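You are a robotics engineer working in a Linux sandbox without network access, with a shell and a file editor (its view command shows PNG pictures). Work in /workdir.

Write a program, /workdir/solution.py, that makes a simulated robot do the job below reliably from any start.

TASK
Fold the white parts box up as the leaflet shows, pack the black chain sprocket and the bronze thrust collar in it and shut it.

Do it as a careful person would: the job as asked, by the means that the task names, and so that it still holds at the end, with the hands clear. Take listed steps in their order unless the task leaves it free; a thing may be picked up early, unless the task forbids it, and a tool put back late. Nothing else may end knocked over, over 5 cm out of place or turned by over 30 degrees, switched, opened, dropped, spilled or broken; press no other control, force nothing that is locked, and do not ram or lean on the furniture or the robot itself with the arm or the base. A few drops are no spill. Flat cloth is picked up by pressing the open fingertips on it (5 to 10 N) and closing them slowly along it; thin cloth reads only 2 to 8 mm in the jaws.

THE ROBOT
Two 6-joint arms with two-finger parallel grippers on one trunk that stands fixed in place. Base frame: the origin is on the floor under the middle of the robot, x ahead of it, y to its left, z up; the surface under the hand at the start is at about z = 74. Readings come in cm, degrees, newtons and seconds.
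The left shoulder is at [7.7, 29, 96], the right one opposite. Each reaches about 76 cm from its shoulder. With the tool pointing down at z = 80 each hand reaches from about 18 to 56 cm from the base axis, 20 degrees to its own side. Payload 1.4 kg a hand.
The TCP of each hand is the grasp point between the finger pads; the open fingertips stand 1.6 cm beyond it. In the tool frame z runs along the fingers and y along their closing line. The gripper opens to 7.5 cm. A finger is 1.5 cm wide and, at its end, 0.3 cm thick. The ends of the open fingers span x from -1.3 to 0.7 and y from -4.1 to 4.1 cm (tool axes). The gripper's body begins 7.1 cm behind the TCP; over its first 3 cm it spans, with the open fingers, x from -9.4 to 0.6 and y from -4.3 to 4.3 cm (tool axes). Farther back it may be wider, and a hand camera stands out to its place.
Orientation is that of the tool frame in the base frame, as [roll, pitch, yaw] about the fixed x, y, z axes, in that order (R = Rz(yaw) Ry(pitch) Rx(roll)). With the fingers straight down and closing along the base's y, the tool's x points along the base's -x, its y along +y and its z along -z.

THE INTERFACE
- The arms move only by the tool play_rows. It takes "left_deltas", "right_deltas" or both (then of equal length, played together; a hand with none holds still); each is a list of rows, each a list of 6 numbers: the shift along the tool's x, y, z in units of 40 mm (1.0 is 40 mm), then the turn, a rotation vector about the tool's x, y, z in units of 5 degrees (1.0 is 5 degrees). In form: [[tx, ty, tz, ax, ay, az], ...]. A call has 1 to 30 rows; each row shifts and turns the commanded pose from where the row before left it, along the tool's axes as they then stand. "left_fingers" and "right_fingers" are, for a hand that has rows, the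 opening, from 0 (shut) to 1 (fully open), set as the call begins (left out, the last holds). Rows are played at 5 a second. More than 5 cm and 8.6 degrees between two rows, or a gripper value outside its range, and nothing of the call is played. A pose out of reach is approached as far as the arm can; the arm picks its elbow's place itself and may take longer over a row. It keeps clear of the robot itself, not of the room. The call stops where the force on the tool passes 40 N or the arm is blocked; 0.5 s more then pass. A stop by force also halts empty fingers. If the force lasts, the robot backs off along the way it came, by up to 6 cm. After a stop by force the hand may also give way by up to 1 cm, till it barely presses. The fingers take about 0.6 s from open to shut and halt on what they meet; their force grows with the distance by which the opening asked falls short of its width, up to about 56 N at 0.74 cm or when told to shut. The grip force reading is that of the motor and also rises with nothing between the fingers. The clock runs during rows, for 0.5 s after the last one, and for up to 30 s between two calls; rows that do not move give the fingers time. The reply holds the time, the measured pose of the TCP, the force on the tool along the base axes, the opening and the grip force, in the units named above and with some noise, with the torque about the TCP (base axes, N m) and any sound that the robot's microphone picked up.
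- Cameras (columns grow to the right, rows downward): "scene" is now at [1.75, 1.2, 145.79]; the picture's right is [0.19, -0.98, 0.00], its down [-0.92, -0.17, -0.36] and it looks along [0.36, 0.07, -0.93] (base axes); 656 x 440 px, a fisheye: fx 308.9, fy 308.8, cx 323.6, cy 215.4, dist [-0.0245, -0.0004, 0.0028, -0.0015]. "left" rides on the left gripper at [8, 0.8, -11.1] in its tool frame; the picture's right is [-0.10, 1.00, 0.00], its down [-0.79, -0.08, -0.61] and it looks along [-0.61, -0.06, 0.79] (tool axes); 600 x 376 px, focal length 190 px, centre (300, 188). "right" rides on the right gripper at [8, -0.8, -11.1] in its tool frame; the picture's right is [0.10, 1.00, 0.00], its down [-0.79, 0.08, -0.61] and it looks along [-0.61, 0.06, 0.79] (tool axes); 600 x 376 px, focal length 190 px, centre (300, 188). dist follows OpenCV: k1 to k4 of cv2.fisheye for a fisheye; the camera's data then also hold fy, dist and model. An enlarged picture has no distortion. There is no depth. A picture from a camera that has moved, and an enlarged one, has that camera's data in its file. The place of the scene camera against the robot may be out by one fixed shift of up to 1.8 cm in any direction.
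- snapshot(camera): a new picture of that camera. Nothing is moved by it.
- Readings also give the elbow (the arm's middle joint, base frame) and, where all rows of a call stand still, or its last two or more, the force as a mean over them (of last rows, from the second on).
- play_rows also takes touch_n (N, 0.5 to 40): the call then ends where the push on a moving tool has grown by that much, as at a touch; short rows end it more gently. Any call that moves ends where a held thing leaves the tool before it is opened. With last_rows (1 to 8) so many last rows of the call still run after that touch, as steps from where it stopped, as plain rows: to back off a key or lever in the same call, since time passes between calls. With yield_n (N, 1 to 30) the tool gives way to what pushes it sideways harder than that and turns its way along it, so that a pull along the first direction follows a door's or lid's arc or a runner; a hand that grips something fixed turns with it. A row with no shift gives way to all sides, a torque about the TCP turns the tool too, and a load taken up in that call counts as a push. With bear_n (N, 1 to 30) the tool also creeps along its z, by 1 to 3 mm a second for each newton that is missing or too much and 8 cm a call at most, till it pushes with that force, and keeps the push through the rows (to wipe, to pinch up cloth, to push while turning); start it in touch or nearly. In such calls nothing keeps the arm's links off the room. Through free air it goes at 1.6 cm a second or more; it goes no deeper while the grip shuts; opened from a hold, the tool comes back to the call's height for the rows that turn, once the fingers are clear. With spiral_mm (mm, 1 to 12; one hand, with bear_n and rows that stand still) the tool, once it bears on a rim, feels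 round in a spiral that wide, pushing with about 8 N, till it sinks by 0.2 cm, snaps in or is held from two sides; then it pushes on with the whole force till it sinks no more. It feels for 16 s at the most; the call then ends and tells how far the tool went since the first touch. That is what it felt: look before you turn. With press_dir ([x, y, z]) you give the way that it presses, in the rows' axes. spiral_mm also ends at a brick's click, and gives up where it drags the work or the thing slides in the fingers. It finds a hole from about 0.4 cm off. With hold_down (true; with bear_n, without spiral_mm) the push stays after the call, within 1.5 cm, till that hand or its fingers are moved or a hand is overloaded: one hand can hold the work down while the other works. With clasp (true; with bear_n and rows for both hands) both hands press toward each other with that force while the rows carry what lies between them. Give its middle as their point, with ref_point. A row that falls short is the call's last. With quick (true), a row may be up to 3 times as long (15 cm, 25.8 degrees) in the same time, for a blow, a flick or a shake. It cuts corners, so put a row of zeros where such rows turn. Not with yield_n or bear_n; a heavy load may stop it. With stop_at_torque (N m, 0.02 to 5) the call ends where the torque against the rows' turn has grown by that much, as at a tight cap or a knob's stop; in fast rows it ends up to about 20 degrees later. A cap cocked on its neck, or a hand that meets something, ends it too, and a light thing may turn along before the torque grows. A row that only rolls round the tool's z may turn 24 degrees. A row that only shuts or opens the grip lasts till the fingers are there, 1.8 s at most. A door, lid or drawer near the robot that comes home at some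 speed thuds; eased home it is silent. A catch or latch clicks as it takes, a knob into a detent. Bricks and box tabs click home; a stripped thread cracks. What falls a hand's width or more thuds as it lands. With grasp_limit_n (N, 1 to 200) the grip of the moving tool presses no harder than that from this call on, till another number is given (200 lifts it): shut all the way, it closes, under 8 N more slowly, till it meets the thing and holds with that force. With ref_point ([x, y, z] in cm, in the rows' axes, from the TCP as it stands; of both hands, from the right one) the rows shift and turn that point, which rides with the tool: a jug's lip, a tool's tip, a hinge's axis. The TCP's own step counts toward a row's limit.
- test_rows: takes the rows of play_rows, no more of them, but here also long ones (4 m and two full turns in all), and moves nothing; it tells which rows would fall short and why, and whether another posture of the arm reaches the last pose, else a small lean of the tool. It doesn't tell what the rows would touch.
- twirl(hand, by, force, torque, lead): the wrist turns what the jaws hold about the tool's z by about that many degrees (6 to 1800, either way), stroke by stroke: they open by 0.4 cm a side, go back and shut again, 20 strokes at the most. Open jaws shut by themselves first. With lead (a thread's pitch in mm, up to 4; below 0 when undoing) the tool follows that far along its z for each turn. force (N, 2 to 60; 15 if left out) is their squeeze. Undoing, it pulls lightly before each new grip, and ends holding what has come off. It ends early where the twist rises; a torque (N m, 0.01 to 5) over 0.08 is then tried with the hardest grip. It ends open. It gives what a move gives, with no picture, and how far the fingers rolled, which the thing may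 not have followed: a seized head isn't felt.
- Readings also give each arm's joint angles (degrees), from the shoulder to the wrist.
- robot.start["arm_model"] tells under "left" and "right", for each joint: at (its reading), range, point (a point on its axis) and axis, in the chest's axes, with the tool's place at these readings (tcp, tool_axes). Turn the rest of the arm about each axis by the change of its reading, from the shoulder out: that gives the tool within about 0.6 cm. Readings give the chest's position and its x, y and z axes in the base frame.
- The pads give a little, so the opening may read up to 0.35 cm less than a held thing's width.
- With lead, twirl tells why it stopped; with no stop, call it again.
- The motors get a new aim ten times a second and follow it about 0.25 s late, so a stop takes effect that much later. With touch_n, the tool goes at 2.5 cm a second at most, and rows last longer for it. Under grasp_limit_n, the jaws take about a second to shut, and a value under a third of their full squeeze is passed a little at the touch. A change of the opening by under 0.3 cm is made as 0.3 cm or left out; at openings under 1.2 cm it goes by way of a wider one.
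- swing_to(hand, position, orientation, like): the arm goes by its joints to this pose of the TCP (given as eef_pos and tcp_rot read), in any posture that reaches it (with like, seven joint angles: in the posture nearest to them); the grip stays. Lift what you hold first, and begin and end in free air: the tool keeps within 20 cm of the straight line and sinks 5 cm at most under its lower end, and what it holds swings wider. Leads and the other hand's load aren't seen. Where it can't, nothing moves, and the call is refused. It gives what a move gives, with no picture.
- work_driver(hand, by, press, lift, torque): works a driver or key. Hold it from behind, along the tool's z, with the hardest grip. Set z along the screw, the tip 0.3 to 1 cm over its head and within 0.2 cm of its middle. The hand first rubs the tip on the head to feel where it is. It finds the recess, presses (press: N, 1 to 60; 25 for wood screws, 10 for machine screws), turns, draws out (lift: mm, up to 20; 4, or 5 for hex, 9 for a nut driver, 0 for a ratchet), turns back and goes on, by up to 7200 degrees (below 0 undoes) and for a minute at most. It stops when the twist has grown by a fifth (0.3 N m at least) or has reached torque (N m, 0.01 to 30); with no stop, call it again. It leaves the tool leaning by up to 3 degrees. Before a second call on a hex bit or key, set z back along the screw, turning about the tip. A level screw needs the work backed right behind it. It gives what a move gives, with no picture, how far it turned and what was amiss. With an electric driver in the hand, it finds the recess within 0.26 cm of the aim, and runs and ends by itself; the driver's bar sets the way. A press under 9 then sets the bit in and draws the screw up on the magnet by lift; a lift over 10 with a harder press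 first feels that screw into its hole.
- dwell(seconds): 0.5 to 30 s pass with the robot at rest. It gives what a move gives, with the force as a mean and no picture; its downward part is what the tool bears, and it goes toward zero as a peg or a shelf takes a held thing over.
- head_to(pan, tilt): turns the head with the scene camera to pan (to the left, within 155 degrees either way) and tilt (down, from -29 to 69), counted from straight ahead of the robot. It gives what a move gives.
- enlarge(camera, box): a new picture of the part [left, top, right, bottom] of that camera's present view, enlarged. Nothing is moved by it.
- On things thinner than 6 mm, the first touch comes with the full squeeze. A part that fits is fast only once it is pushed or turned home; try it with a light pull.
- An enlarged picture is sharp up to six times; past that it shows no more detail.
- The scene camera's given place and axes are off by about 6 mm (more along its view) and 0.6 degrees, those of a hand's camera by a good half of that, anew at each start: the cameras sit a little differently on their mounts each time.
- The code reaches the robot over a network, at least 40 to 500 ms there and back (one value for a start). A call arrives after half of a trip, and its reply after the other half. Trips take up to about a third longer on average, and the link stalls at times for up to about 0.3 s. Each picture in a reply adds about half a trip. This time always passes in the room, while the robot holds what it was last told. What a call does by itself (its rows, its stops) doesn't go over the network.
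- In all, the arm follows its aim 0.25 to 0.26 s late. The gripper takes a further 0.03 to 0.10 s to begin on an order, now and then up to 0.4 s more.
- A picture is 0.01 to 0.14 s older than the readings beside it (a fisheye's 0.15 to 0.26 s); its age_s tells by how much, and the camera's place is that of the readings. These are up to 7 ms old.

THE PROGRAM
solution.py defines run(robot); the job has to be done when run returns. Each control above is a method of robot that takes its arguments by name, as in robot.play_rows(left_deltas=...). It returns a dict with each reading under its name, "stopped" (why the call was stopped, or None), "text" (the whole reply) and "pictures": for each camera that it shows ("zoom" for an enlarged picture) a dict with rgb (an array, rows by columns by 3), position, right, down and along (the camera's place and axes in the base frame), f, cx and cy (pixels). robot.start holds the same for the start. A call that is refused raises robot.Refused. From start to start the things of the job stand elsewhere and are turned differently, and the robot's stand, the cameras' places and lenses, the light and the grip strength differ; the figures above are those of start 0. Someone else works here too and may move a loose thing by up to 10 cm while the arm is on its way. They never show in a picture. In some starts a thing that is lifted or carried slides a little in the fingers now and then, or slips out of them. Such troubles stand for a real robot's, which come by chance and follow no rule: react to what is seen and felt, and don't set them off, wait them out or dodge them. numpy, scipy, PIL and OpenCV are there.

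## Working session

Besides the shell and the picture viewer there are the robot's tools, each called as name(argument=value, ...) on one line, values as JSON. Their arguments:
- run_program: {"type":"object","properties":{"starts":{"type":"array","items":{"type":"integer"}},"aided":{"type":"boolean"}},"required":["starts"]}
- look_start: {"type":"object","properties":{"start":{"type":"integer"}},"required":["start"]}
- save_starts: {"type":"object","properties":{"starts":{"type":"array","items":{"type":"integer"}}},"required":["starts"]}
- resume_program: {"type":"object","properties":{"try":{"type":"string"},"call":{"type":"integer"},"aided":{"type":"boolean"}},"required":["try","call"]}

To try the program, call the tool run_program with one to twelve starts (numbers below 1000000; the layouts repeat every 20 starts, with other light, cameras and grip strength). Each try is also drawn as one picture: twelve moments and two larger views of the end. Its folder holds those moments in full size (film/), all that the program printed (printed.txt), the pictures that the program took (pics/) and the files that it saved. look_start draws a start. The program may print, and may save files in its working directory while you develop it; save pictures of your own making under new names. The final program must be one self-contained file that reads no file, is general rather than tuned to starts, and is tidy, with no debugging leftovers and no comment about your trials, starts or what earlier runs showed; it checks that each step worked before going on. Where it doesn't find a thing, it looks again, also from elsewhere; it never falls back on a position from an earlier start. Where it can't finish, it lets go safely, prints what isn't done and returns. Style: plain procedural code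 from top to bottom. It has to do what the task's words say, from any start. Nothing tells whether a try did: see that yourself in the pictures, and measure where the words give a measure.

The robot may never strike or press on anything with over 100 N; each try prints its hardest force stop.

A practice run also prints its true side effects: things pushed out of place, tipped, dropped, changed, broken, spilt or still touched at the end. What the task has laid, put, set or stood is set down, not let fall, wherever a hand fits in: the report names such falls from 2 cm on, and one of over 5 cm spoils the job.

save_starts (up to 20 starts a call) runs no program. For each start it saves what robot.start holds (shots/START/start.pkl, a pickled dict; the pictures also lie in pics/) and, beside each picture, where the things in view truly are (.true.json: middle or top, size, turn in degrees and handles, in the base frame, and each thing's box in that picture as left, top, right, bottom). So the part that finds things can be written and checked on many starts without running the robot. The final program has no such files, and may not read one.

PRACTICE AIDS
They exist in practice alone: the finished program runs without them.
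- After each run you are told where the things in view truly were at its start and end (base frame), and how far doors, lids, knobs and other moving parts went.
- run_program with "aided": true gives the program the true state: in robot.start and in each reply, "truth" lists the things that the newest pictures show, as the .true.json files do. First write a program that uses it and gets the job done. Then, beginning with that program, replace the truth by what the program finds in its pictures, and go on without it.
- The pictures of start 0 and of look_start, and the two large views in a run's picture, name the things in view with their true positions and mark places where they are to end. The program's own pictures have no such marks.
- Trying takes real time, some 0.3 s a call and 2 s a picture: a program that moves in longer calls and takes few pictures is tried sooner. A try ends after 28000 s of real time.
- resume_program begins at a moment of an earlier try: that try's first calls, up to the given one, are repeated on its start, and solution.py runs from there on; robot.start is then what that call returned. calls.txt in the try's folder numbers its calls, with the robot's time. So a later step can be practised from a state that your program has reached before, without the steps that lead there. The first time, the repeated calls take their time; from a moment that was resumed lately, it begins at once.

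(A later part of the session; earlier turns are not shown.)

View /workdir/runs/094_start71/film.png

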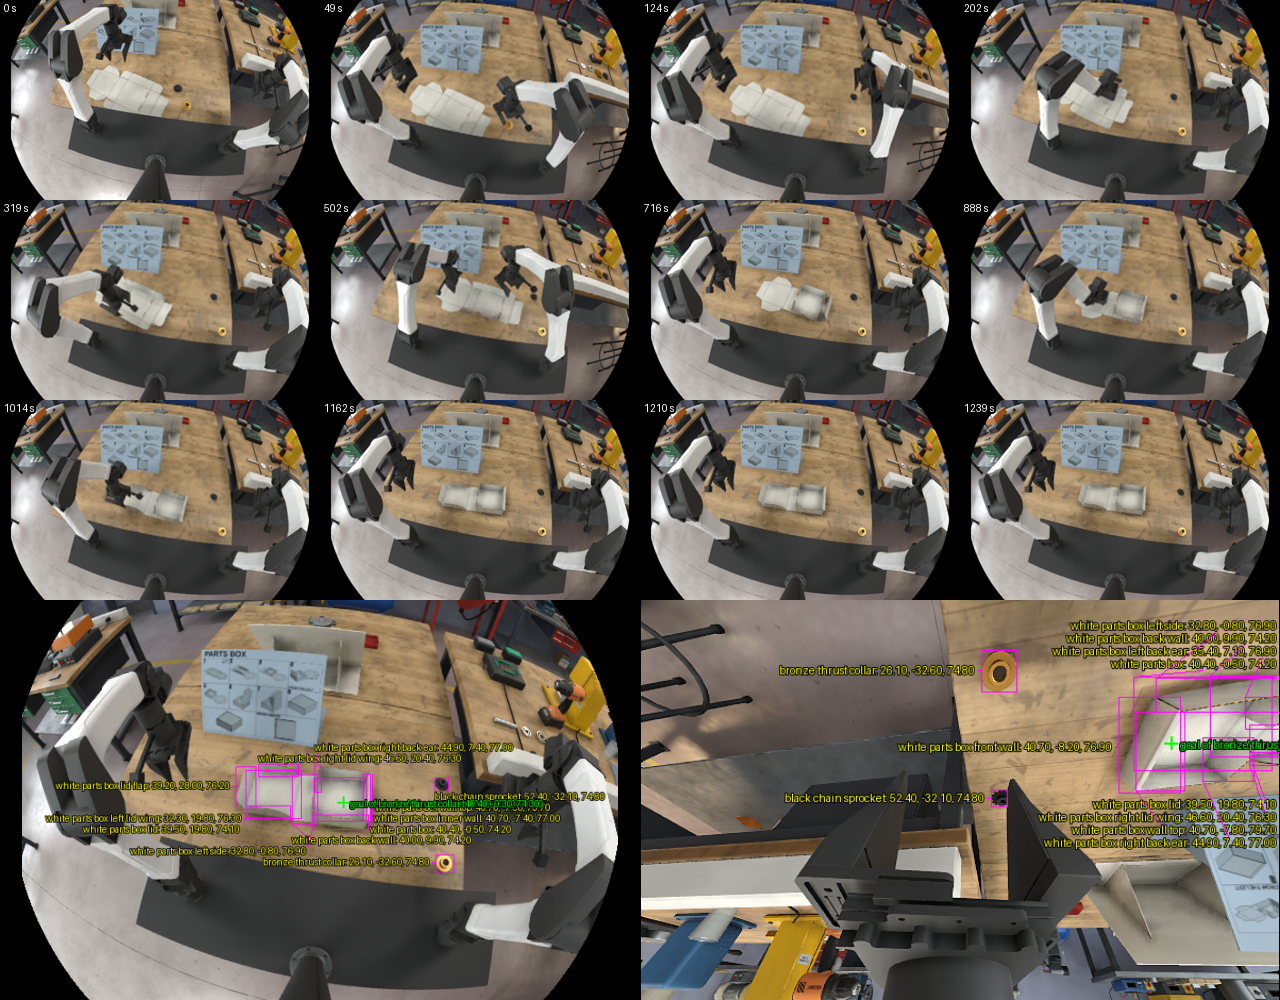

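```bash
cd /workdir && wc -l src/*.py && cat src/a_arm.py src/b_box.py
```

```text
  136 src/a_arm.py
  100 src/b_box.py
  183 src/c_motion.py
  294 src/d_vision.py
  149 src/e_plan.py
  155 src/f_look.py
  136 src/g_fold.py
  212 src/h_two.py
  158 src/k_pack.py
  194 src/l_lid.py
   17 src/m_steps.py
   34 src/n_main.py
   19 src/z_run.py
 1787 total
"""Folds the white parts box, packs the sprocket and the collar in it and shuts it.

Lengths are in cm. The box frame has its origin on the table under the middle of the
box's floor, u across the box, v towards the lid and w up.
"""
from contextlib import suppress
from functools import partial
from itertools import product
from types import SimpleNamespace

import cv2
import numpy as np
from scipy.ndimage import map_coordinates
from scipy.spatial.transform import Rotation

TABLE = 74.0
HANDS = ("left", "right")
S = SimpleNamespace()  # the robot, its arms and the estimate of the scene


class Failed(Exception):
    """A step that can't be finished."""


# ---------------------------------------------------------------- arm geometry

JOINTS = [0, 1, 3, 4, 5, 6]  # the real joints among the seven that are read
OPEN = 7.5


def spin(axis, angle):
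    """Rotation about x, y or z (0, 1, 2) by an angle or an array of angles."""
    R = np.zeros(np.shape(angle) + (3, 3))
    i, j = (axis + 1) % 3, (axis + 2) % 3
    R[..., axis, axis] = 1
    R[..., i, i] = R[..., j, j] = np.cos(angle)
    R[..., j, i] = np.sin(angle)
    R[..., i, j] = -np.sin(angle)
    return R


def matrix(vector):
    return Rotation.from_rotvec(vector).as_matrix()


def rotvec(R):
    return Rotation.from_matrix(R).as_rotvec()


def norm(vectors):
    return np.linalg.norm(vectors, axis=-1)


def make_arm(start, hand):
    """Link lengths and joint ranges from the robot's own arm model."""
    model = start["arm_model"][hand]
    point, axis = np.array(model["point"])[JOINTS], np.array(model["axis"])[JOINTS]
    at = np.radians(model["at"])[JOINTS]
    wrist = point[5] + (point[4] - point[5]) @ axis[5] * axis[5]
    fore = point[3] - point[2]
    return SimpleNamespace(
        hand=hand,
        loaded=False,
        adrift=False,
        sign=axis[0, 2],
        base=np.r_[point[0, :2], point[1, 2]] + np.round(start["chest position"], 1),
        links=np.array([norm((point[1] - point[0])[:2]), norm(point[2] - point[1]),
                        norm(fore), norm(wrist - point[3])]),
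        bend=at[1] + at[2] - np.arctan2(norm(fore[:2]), fore[2]),
        wrist=np.array(model["tool_axes"]) @ (wrist - model["tcp"]),
        limits=np.radians(model["range"])[JOINTS])


def forward(arm, q):
    """The joints' points and axes, the TCP and the tool's axes for joint angles q (..., 6)."""
    q1, q2, q3, q4, q5, q6 = np.moveaxis(q, -1, 0)
    plane = spin(2, arm.sign * q1)
    points = [arm.base + 0 * plane[..., 0]]
    for length, pitch in zip(arm.links, (np.pi / 2, q2, q2 + q3 - arm.bend, q2 + q3 + q4)):
        points.append(points[-1] + length * (plane @ spin(1, pitch))[..., 2])
    pitched = plane @ spin(1, q2 + q3 + q4)
    R = pitched @ spin(0, arm.sign * (q5 - np.pi / 2)) @ spin(2, arm.sign * q6)
    axes = [arm.sign * plane[..., 2], plane[..., 1], plane[..., 1], plane[..., 1],
            arm.sign * pitched[..., 0], arm.sign * R[..., 2]]
    return np.stack(points + points[-1:], -2), np.stack(axes, -2), points[-1] - R @ arm.wrist, R


def inverse(arm, p, R):
    """Joint angles for TCP poses, without regard to the joints' ranges."""
    shoulder, upper, fore, drop = arm.links
    W = p + R @ arm.wrist - arm.base
    azimuth = np.arctan2(W[..., 1], W[..., 0])
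    M = spin(2, -azimuth) @ R
    pitch = np.arctan2(M[..., 0, 2], M[..., 2, 2]) % (2 * np.pi)
    r = norm(W[..., :2]) - shoulder - drop * np.sin(pitch)
    z = W[..., 2] - drop * np.cos(pitch)
    elbow = np.arccos(np.clip((r * r + z * z - upper ** 2 - fore ** 2) / (2 * upper * fore), -1, 1))
    q2 = np.arctan2(r, z) - np.arctan2(fore * np.sin(elbow), upper + fore * np.cos(elbow))
    q3 = elbow + arm.bend
    return np.stack([arm.sign * azimuth, q2, q3, pitch - q2 - q3,
                     np.pi / 2 - arm.sign * np.arcsin(M[..., 1, 2]),
                     arm.sign * np.arctan2(M[..., 1, 0], M[..., 1, 1])], -1)


def slack(arm, q):
    """How far (degrees) the joints are from their stops and the elbow from being stretched."""
    room = np.minimum(q - arm.limits[:, 0], arm.limits[:, 1] - q).min(-1)
    return np.degrees(np.minimum(room, q[..., 2] - arm.bend - 0.25))


def sag(arm, q):
    """By how much the links hang off the motors' angles under their weight."""
    points, axes, p, R = forward(arm, q)
    tool = p + R @ [-4.4, 0, -10]
    loads = np.stack([tool, points[..., 3, :], tool, tool, tool, tool], -2)
    torque = (np.cross(loads - points, [0, 0, -0.01]) * axes).sum(-1)
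    return np.radians([0, 3, 0, 8.5, 6, 0]) * torque


def balls(arm, q, opening):
    """Spheres (x, y, z, radius) that fill out the gripper, the wrist and the arm."""
    finger = [(0.05, 0.12, 1.2, 0.45), (0.1, 0.3, -1, 0.6), (-2, 0.3, -1, 0.6), (-0.2, 0.6, -3.5, 0.9),
              (-2.2, 0.6, -3.5, 0.9), (-4.2, 0.6, -3.5, 0.9), (-0.5, 1.2, -6, 1.2), (-3.2, 1.2, -6, 1.2),
              (-5.8, 1.2, -6, 1.2), (-8.4, 1.2, -6.4, 1.2)]
    tool = [(x, side * (opening / 2 + y), z, r) for x, y, z, r in finger for side in (1, -1)]
    tool += [(x, y, -8.6, 1.5) for x in (-8.2, -5.7, -3.2, -0.7) for y in (-3.4, 0, 3.4)]
    tool += [(-4.4, 0, z, 3.2) for z in (-11, -14, -17)]
    tool = np.array(tool + [(8.7, 0, -12, 1.8), (1.5, 0, -12.3, 0.6), (4.5, 0, -12.3, 0.6)])
    points, axes, p, R = forward(arm, q)
    shoulder, elbow, knuckle, wrist = np.moveaxis(points[..., 1:5, :], -2, 0)
    centres = [wrist - 2.4 * arm.sign * axes[..., 4, :], (wrist + knuckle) / 2]
    centres += [elbow + (knuckle - elbow) * t for t in np.linspace(0, 1, 7)]
    centres += [shoulder + (elbow - shoulder) * t for t in (0.3, 0.5, 0.7, 0.85)]
    centres = np.concatenate([p[..., None, :] + tool[:, :3] @ np.swapaxes(R, -1, -2),
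                              np.stack(centres, -2)], -2)
    return centres, np.r_[tool[:, 3], 3.0, 3.0, [3.5] * 11]


# ---------------------------------------------------------------- the blank

HALF_CARD = 0.15


def mirrored(half):
    return half + [(-u, v) for u, v in reversed(half)]


def make_panels():
    """Each panel: its parent, a point on its crease, the way it lies from there, its outline."""
    panels = {
        "floor": (None, (0, 0), (0, 1), mirrored([(7.65, -7.65), (7.65, 7.65)])),
        "front": ("floor", (0, -7.65), (0, -1), mirrored([(7.82, -13.19), (7.82, -7.65)])),
        "top": ("front", (0, -13.19), (0, -1), mirrored([(7.45, -13.84), (7.45, -13.19)])),
        "inner": ("top", (0, -13.84), (0, -1), mirrored([(7.1, -19.2), (7.42, -13.84)])),
        "back": ("floor", (0, 7.65), (0, 1), mirrored([(7.66, 7.65), (7.66, 13.14)])),
        "lid": ("back", (0, 13.14), (0, 1), mirrored([(7.25, 13.14), (7.25, 27.49)])),
        "flap": ("lid", (0, 27.49), (0, 1), mirrored([(6.76, 27.49), (5.56, 32.2)]))}
    side = [(7.65, -7.35), (13.17, -7.35), (13.17, 7.35), (7.65, 7.35)]
    ear = [(8.0, 7.35), (12.98, 7.35), (12.98, 11.33), (11.98, 13.35), (8.0, 13.35)]
    wing = [(7.22, 13.84), (8.14, 14.04), (9.23, 14.77), (10.57, 16.43), (11.9, 19.0), (11.9, 25.05),
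            (7.22, 26.89)]
    for s in (-1, 1):
        panels["side", s] = ("floor", (s * 7.65, 0), (s, 0), np.array(side)[::s] * (s, 1))
        panels["wing", s] = ("lid", (s * 7.22, 0), (s, 0), np.array(wing)[::s] * (s, 1))
        for t in (-1, 1):
            panels["ear", s, t] = (("side", s), (0, t * 7.35), (0, t), np.array(ear)[::s * t] * (s, t))
    return panels


PANELS = make_panels()
NAMES = list(PANELS)


def lineage(name):
    return [] if name is None else [name] + lineage(PANELS[name][0])


MOVES = np.array([[crease in lineage(name) for crease in NAMES] for name in NAMES])


def list_edges(step=0.5):
    """Points along the floor's slots, both rims of all cut edges and the creases; their normals and panels."""
    points, normals = [], []
    for s in (-1, 1):
        points += [(s * u, -7 - 0.24 * t, HALF_CARD) for u in np.arange(2.8, 5.7, step) for t in (-1, 1)]
        normals += [(0, t, 0) for _ in np.arange(2.8, 5.7, step) for t in (-1, 1)]
        points += [(s * 4.2 - 1.8 * t, -7, HALF_CARD) for t in (-1, 1)] * 4
        normals += [(t, 0, 0) for t in (-1, 1)] * 4
    owners = [0] * len(points)
    for k, (name, (_, _, _, outline)) in enumerate(PANELS.items()):
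        creases = [PANELS[other][1:3] for other in NAMES[1:] if name in (other, PANELS[other][0])]
        for a, b in zip(np.array(outline), np.roll(outline, -1, axis=0)):
            length = norm(b - a)
            folded = any(max(abs((a - at) @ out), abs((b - at) @ out)) < 0.1 for at, out in creases)
            count = int(length / step / (1 + 0.5 * folded)) * (length > 1)
            for t in (np.arange(count) + 0.8) / (count + 0.6):
                u, v = a + (b - a) * t
                tab = name == "inner" and v < -19.19 and 2.2 < abs(u) < 6.1
                if not tab or 2.8 < abs(u) < 5.5:
                    for w in (0,) if folded else (HALF_CARD, -HALF_CARD):
                        points.append((u, v - 0.3 * tab, w))
                        normals.append(((b - a)[1] / length, (a - b)[0] / length, 0))
                        owners.append(k)
    return np.array(points), np.array(normals), np.array(owners)


EDGE, EDGE_OUT, EDGE_PANEL = list_edges()
EDGE_FOLDED = EDGE[:, 2] == 0

# The estimate: the box's x, y and yaw, its creases' angles, each arm's joint offsets and camera
# mount, the scene camera's mount, and the play of the joints in the newest picture.
POSE = slice(0, 3)
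CREASES = slice(3, 17)
MOUNT = {"left": slice(17, 29), "right": slice(29, 41), "scene": slice(41, 47)}
PLAY = slice(47, 53)
SLOT = {name: 2 + k for k, name in enumerate(NAMES)}


def angle(name):
    return np.degrees(S.x[SLOT[name]])


def panel_frames(x):
    """For each panel, the rotation and shift from the flat blank to the room, and its crease."""
    turns, shifts = [spin(2, x[2])], [np.array([x[0], x[1], TABLE + HALF_CARD])]
    axes, pivots = [np.array([0, 0, 1.0])], [shifts[0]]
    for name in NAMES[1:]:
        parent, at, out, _ = PANELS[name]
        R, t = turns[NAMES.index(parent)], shifts[NAMES.index(parent)]
        at, axis = np.array([*at, 0]), np.array([out[1], -out[0], 0.0])
        fold = spin(int(out[0] != 0), x[SLOT[name]] * axis.sum())
        turns.append(R @ fold)
        shifts.append(t + R @ (at - fold @ at))
        axes.append(R @ axis)
        pivots.append(t + R @ at)
    return np.array(turns), np.array(shifts), np.array(axes), np.array(pivots)
```

```bash
cd /workdir && cat src/c_motion.py src/e_plan.py
```

```text
# ---------------------------------------------------------------- moving the arms

LAG_UP = np.radians([0.42, 1.12, 0.85, 1.25, 1.1, 0.9])  # how far friction makes the joints trail
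LAG_DOWN = np.radians([0.45, 1.45, 1.05, 1.3, 1.1, 1.0])
BACKLASH = np.array([0.42, 0.08, 0.04, 0.03, 0.13, 0.07])  # the links trail by this share of it again
STIFFNESS = np.array([70, 80, 80, 10, 10, 10]) * 100.0  # N cm per radian
DOWN = np.diag([-1.0, 1, -1])
TIP = np.array([0.05, 0, 1.6])  # between the fingertips, in the tool frame


def other(arm):
    return S.arms[HANDS[arm.hand == "left"]]


def read(reply):
    """Takes in the readings of a reply."""
    for hand, arm in S.arms.items():
        R = Rotation.from_euler("xyz", reply[hand + "_tcp_rot"], degrees=True).as_matrix()
        arm.q = inverse(arm, np.array(reply[hand + "_eef_pos"]), R)
        arm.opening, arm.felt = reply[hand + "_opening"], np.array(reply[hand + "_force"])
        if reply["stopped"]:
            arm.sent, arm.adrift = arm.q, True
    return reply


def to_room(points, R):
    """Poses in the box frame as poses in the room."""
    turn = spin(2, S.x[2])
    return np.array(points, float) @ turn.T + [S.x[0], S.x[1], TABLE], turn @ R


def to_box(point, R):
    turn = spin(2, S.x[2])
    return (point - [S.x[0], S.x[1], TABLE]) @ turn, turn.T @ R


def aims_for(arm, points, R, at=TIP):
    """The joint readings at which the tool's point `at` truly is at these poses in the room."""
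    q = inverse(arm, points - R @ at, R)
    return q - S.x[MOUNT[arm.hand]][:6] - sag(arm, q)


def pose_at(arm, aim, at=TIP):
    _, _, p, R = forward(arm, link_angles(arm, aim, 0, S.x))
    return p + R @ at, R


def where(arm, at=TIP):
    """Where a point of the tool is now, in the box frame."""
    _, _, p, R = forward(arm, link_angles(arm, arm.q, arm.sent - arm.q, S.x))
    return (p + R @ at - [S.x[0], S.x[1], TABLE]) @ spin(2, S.x[2])


def straight(start, poses, speed, turn_speed):
    """A pose for each row along straight lines from start through these poses."""
    points, turns = [], []
    for (p0, R0), (p1, R1) in zip([start] + poses, poses):
        turn = rotvec(R0.T @ R1)
        count = int(max(norm(p1 - p0) / speed, np.degrees(norm(turn)) / turn_speed) * 5) + 1
        shares = np.arange(1, count + 1)[:, None] / count
        points.append(p0 + (p1 - p0) * shares)
        turns.append(R0 @ matrix(turn * shares))
    return np.concatenate(points), np.concatenate(turns)


def rows_for(arm, aims, force=None, at=TIP):
    """The rows that run the joints through these aims, leading them by their lag and by the force to be given."""
    if slack(arm, np.array(aims)).min() < -2:
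        raise Failed(f"a pose is out of the {arm.hand} arm's reach")
    start_force = arm.force
    arm.force = start_force if force is None else spin(2, S.x[2]) @ force
    rows, (_, _, p0, R0) = [], forward(arm, arm.sent)
    for k, aim in enumerate(aims):
        points, axes, p, R = forward(arm, aim)
        push = start_force + (arm.force - start_force) * (k + 1) / len(aims)
        give = np.cross(axes, p + R @ at - points) @ push / STIFFNESS
        arm.lag = np.clip(arm.lag + 12 * (aim - arm.aim), -LAG_DOWN, LAG_UP)
        arm.aim, arm.sent = aim, np.clip(aim + arm.lag * (1 + BACKLASH) + give, *arm.limits.T)
        for p1, R1 in zip(*straight((p0, R0), [forward(arm, arm.sent)[2:]], 24, 42)):
            rows.append(np.r_[(p1 - p0) @ R0 / 4, np.degrees(rotvec(R0.T @ R1)) / 5].tolist())
            p0, R0 = p1, R1
    return rows


def play(arm, aims, opening=None, force=None, at=TIP, **options):
    """Runs an arm through these aims and checks that it gets there."""
    start_force, rows = arm.force, rows_for(arm, aims, force, at)
    if opening is not None:
        options = {arm.hand + "_fingers": float(np.clip(opening / OPEN, 0, 1)), "grasp_limit_n": 200, **options}
    for k in range(0, len(rows), 30):
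        reply = read(S.robot.play_rows(**{arm.hand + "_deltas": rows[k:k + 30]}, **options))
        S.heard += reply["text"]
        if "left the tool" in str(reply["stopped"]) and not arm.loaded:  # card that bends away between the fingers
            if norm(other(arm).force):
                play(other(arm), [other(arm).aim] * 2)
            return play(arm, aims[np.argmin(norm(np.array(aims) - arm.q)):], at=at, **options)
        if reply["stopped"]:
            arrived = norm(pose_at(arm, arm.q)[0] - pose_at(arm, arm.aim)[0]) < 1.6
            if arrived and "blocked" in reply["stopped"] and norm(start_force) + norm(arm.force) > 3:
                return  # a pressing hand counts as blocked
            arm.aim, arm.force = arm.q, np.zeros(3)
            raise Failed(f"the {arm.hand} hand stopped short: {reply['stopped']}")
        arm.adrift |= "out of reach" in reply["text"]
    if "out of reach" in reply["text"] and norm(pose_at(arm, arm.q)[0] - pose_at(arm, arm.aim)[0]) > 3:
        raise Failed(f"the {arm.hand} hand can't get there")


def move(arm, poses, at=TIP, speed=8, turn_speed=30, rows=0, **options):
    """Takes the tool's point `at` through poses of the box frame, in at least so many rows."""
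    way = straight(pose_at(arm, arm.aim, at), [to_room(*pose) for pose in poses], speed, turn_speed)
    aims = list(aims_for(arm, *way, at))
    play(arm, aims + aims[-1:] * max(1, int(rows) - len(aims)), at=at, **options)


def swing(arm, aim):
    """Goes there by the robot's own means, which also sets the commanded pose anew."""
    _, _, p, R = forward(arm, aim)
    try:
        read(S.robot.swing_to(hand=arm.hand, position=p.tolist(), like=np.insert(np.degrees(aim), 2, 0).tolist(),
                              orientation=Rotation.from_matrix(R).as_euler("xyz", degrees=True).tolist()))
    except S.robot.Refused as refusal:
        raise Failed(f"the {arm.hand} arm finds no way: {refusal}") from refusal
    arm.sent, arm.aim, arm.force, arm.adrift = aim, arm.q, np.zeros(3), False
    arm.lag = np.clip(aim - arm.q, -LAG_DOWN, LAG_UP)


def glide(arm, aim, **options):
    """Goes there through free air, all joints turning evenly; the arm draws back where something is in its way."""
    distance = norm(forward(arm, aim)[2] - forward(arm, arm.aim)[2])
    shares = np.linspace(0, 1, int(max(distance / 4, np.degrees(abs(aim - arm.aim).max()) / 7)) + 2)[1:, None]
    bows = np.arange(4)[:, None, None] * np.sin(np.pi * shares) * np.radians([0, -9, 6, 1, 0, 0])
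    paths = arm.aim + (aim - arm.aim) * shares + bows
    centres, radii = balls(arm, paths, OPEN)
    ease = np.minimum((room_gap(centres) - radii).min(2), slack(arm, paths))
    path = paths[np.argmax(np.minimum(ease, 2).sum(1) - 0.3 * np.arange(4))]
    play(arm, list(path) + [aim], force=np.zeros(3), **options)


def pointing(heading, lean=0, towards=0):
    """The tool pointing down, its camera towards heading, its top leaning that way (degrees)."""
    axis = spin(2, np.radians(towards))[:, 1]
    return matrix(axis * np.radians(lean)) @ spin(2, np.radians(heading + 180)) @ DOWN


def rise(arm, height):
    """Lifts the fingertips straight up to that height over the table, if they are lower."""
    point, R = pose_at(arm, arm.aim)
    if point[2] < TABLE + height - 0.5:
        aims = aims_for(arm, *straight((point, R), [(np.r_[point[:2], TABLE + height], R)], 12, 30))
        play(arm, list(np.clip(aims, *(arm.limits + [0.03, -0.03]).T)), force=np.zeros(3))


def parked(arm, wrist):
    """The joints with the hand out of the way at its own side, the last one at this angle."""
    return np.r_[inverse(arm, np.array([27, -38 * arm.sign, 99.0]), DOWN)[:5], wrist]


def park(arm):
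    if norm(parked(arm, arm.aim[5]) - arm.aim) > 0.1:
        rise(arm, S.safe_height)
        glide(arm, parked(arm, arm.aim[5]))


def travel(arm, point, R, opening, alone=True):
    """Takes a hand over the box's walls to a pose above them."""
    goal = aims_for(arm, *to_room(point, R))
    if alone:
        park(other(arm))
    elif abs(goal[5] - arm.aim[5]) > 0.5:
        glide(arm, parked(arm, goal[5]))
    if norm(pose_at(arm, goal)[0] - pose_at(arm, arm.aim)[0]) > 7 or norm(goal - arm.aim) > 0.5:
        rise(arm, S.safe_height)
    glide(arm, goal, opening=opening)
    if arm.adrift:
        swing(arm, goal)


def touch_down(arm, pose, force, **options):
    """Comes down gently on this pose and presses with that force."""
    move(arm, [(pose[0] + [0, 0, 1], pose[1])], **options)
    move(arm, [pose], speed=1.5, force=[0, 0, -force], rows=6)


# ---------------------------------------------------------------- placing the box within the arms' reach

def room_gap(points):
    """Distance from the robot's own base plate, from the leaflet and from the higher bench at the table's end."""
    x, y, z = np.moveaxis(points, -1, 0)
    plate = np.stack([x - 17.8, z - 86.5], -1)
    plate = norm(np.maximum(plate, 0)) + np.minimum(plate.max(-1), 0)
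    along, behind, up = np.moveaxis((points - S.leaflet.foot) @ S.leaflet.axes, -1, 0)
    leaflet = np.max([-behind, abs(along) - S.leaflet.half_width, up - 32], 0) - 0.7
    return np.min([plate, leaflet, np.max([S.table_edge + 26 - x, y - S.table_end - 3, z - 100], 0)], 0)


def parts_gap(points):
    """Distance from the parts that lie on the table."""
    gaps = [norm(points - [*place, TABLE]) - 2.8 for place in S.parts]
    return np.min(gaps + [np.full(points.shape[:-1], 99)], 0)


def blank_rims(boxes):
    """Points along the blank's edges with the box in each of these places."""
    turns, shifts = panel_frames(np.r_[0, 0, 0, S.x[3:]])[:2]
    rim = (np.einsum("nij,nj->ni", turns[EDGE_PANEL], EDGE) + shifts[EDGE_PANEL])[::8]
    return (spin(2, boxes[:, None, 2]) @ rim[..., None])[..., 0] + np.c_[boxes[:, :2], 0 * boxes[:, 0]][:, None]


def margins(way, boxes):
    """How easily (1 is enough) the arms take a way's poses with the box in each of these places."""
    turn, shift = spin(2, boxes[:, None, 2]), np.c_[boxes[:, :2], np.full(len(boxes), TABLE)][:, None]
    aims = []
    for arm, poses, _ in way.poses:
        points, R = map(np.array, zip(*poses))
        aims.append(aims_for(arm, (turn @ points[..., None])[..., 0] + shift, turn @ R))
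    margin = np.min([slack(arm, q).min(1) / 4 for (arm, _, _), q in zip(way.poses, aims)], 0)
    for group in np.array_split(np.nonzero(margin > 0)[0], len(boxes) // 100 + 1):
        if not len(group):
            continue
        bodies = [balls(arm, q[group], opening) for (arm, _, opening), q in zip(way.poses, aims)]
        gaps = [(np.minimum(room_gap(centres), parts_gap(centres)) - radii).min((1, 2)) for centres, radii in bodies]
        if len(bodies) == 2:
            (a, radii), (b, _) = bodies
            gaps.append((norm(a[:, :, :, None] - b[:, :, None]) - radii[:, None] - radii).min((1, 2, 3)) - 4.5)
        margin[group] = np.minimum(margin[group], np.min(gaps, 0))
    return margin


def blank_margins(boxes):
    """How well (1 is enough) the blank lies on the table and clear of other things in these places."""
    points = blank_rims(boxes)
    height = points[..., 2] - TABLE
    under_plate = np.where(height < 4, 5, 1) * (points[..., 0] < 25)
    gaps = np.minimum(room_gap(points + under_plate[..., None] * [1, 0, 0]), parts_gap(points) - 1.2 - 0.9 * height)
    spine = spin(2, boxes[:, None, 2])[..., :2, :2] @ np.array(mirrored([(6, -14), (6, 24)]))[..., None]
    on_table = spine[..., 0] + boxes[:, None, :2] - [S.table_edge, S.table_end]
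    return np.minimum(gaps.min(1), on_table.min((1, 2)))


SLIP = 0.2  # how much farther pressing fingertips go than the blank under them


def ways_to_shift(by_wall):
    """Holds for moving the box: on a side wall that stands, or on its floor."""
    if by_wall:
        holds = [(np.array([s * 8, 0, 3.2]), pointing(heading))
                 for s in (-1, 1) if angle(("side", s)) > 66 for heading in (90, 270)]
    else:
        holds = [(np.array([0, 0, 0.3]), pointing(heading)) for heading in (0, 90, 180, 270)]
    return [SimpleNamespace(arm=arm, hold=(point, R), ready=(np.r_[point[:2], 9], R),
                            poses=[(arm, [(point, R), (np.r_[point[:2], 9], R)], 6)])
            for arm in S.arms.values() for point, R in holds]


def drag(way, goal):
    """Slides the flat blank there under the open fingertips."""
    shift, press = np.r_[goal[:2] - S.x[:2], 0], 9
    touch_down(way.arm, way.hold, press)
    way.arm.force = 0.6 * press * shift / max(norm(shift), 3) - [0, 0, press]
    S.x[POSE] += (1 + SLIP) * shift
    move(way.arm, [way.hold])
    move(way.arm, [way.hold], force=[0, 0, -press], rows=2)
    move(way.arm, [(way.hold[0] + [0, 0, 0.3], way.hold[1])], force=[0, 0, 0], rows=2)
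    S.x[POSE] -= SLIP * shift
    forget(POSE, [2.2, 2.2, 0.1])


def carry(way, goal):
    """Slides and turns the box there by a side wall."""
    if angle("front") < 45:
        S.doubt = {**S.doubt, ("side", int(np.sign(way.hold[0][0]))): (30, 96)}
    move(way.arm, [way.hold])
    move(way.arm, [way.hold], opening=0, rows=4, grasp_limit_n=45)
    if way.arm.opening > 1:
        raise Failed("the side wall isn't in the fingers")
    S.x[POSE] = goal
    move(way.arm, [way.hold], turn_speed=20)
    move(way.arm, [way.hold], opening=4, rows=2)
    forget(POSE, [1.2, 1.2, 0.07])


def shift_box(ways, least, by_wall):
    """Moves the box to where one of these ways is that easy, and the next steps too. Tells whether it could."""
    here, holds = S.x[None, POSE], ways_to_shift(by_wall)
    if not holds:
        return False
    yaws = S.x[2] + np.radians(np.arange(-48, 49, 8) if by_wall else 0)
    boxes = np.stack(np.meshgrid(np.arange(26, 47, 1.5), np.arange(-12, 36, 3.0), yaws), -1).reshape(-1, 3)
    boxes = boxes[blank_margins(boxes) > 1.5 * least - 0.8]
    boxes = boxes[blank_margins((boxes + here) / 2) > min(0, 1.5 * least - 0.8, *blank_margins(here))]
    ends = boxes + (0 if by_wall else SLIP) * (boxes - here)
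    reach = np.array([np.minimum(margins(hold, ends), margins(hold, here)) for hold in holds])
    suited = (reach.max(0) > 0.7) & (np.max([margins(way, boxes) for way in ways], 0) > least)
    if not suited.any():
        return False
    score = 100 * suited - 0.025 * norm(boxes[:, :2] - here[:, :2]) - abs(boxes[:, 2] - here[:, 2])
    for step, weight in zip([ways] + S.next_steps, (1, 0.5, 0.5, 0.5, 0.5)):
        ease = np.max([margins(way, boxes[suited]) for way in step], 0)
        score[suited] += weight * np.clip(ease, 0, 2.5)
        suited[suited] = ease > 1.5
    hold = holds[reach[:, score.argmax()].argmax()]
    travel(hold.arm, *hold.ready, OPEN)
    look(hold.arm)
    (carry if by_wall else drag)(hold, boxes[score.argmax()])
    move(hold.arm, [hold.ready])
    look(hold.arm)
    return True


def station(ways):
    """The best of these ways to do a step, after moving the box to where there is a good one."""
    for least in (1, 0.7, 0.5, 0.4, 0.3, 0.2, 0.1):
        ease = [margins(way, S.x[None, POSE])[0] for way in ways]
        if min(max(ease), blank_margins(S.x[None, POSE])[0] + 1.5) > least or angle("back") > 40:
            return ways[np.argmax(ease)]
        if not shift_box(ways, least, by_wall=True) and S.parts:
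            shift_box(ways, least, by_wall=False)
    raise Failed("the box can't be brought within reach")


def arrive(ways):
    """The way to do a step, with its hand over its place and the box seen from there."""
    for least in (0.45, 0.25, 0):
        last = S.way if S.doubt and any(way is S.way for way in ways) else None
        S.way = way = last or station(ways)
        travel(way.arm, *way.ready, OPEN)
        look(way.arm)
        if margins(way, S.x[None, POSE])[0] > least or angle("back") > 40:
            return way
    raise Failed("the box doesn't stay within reach")
```

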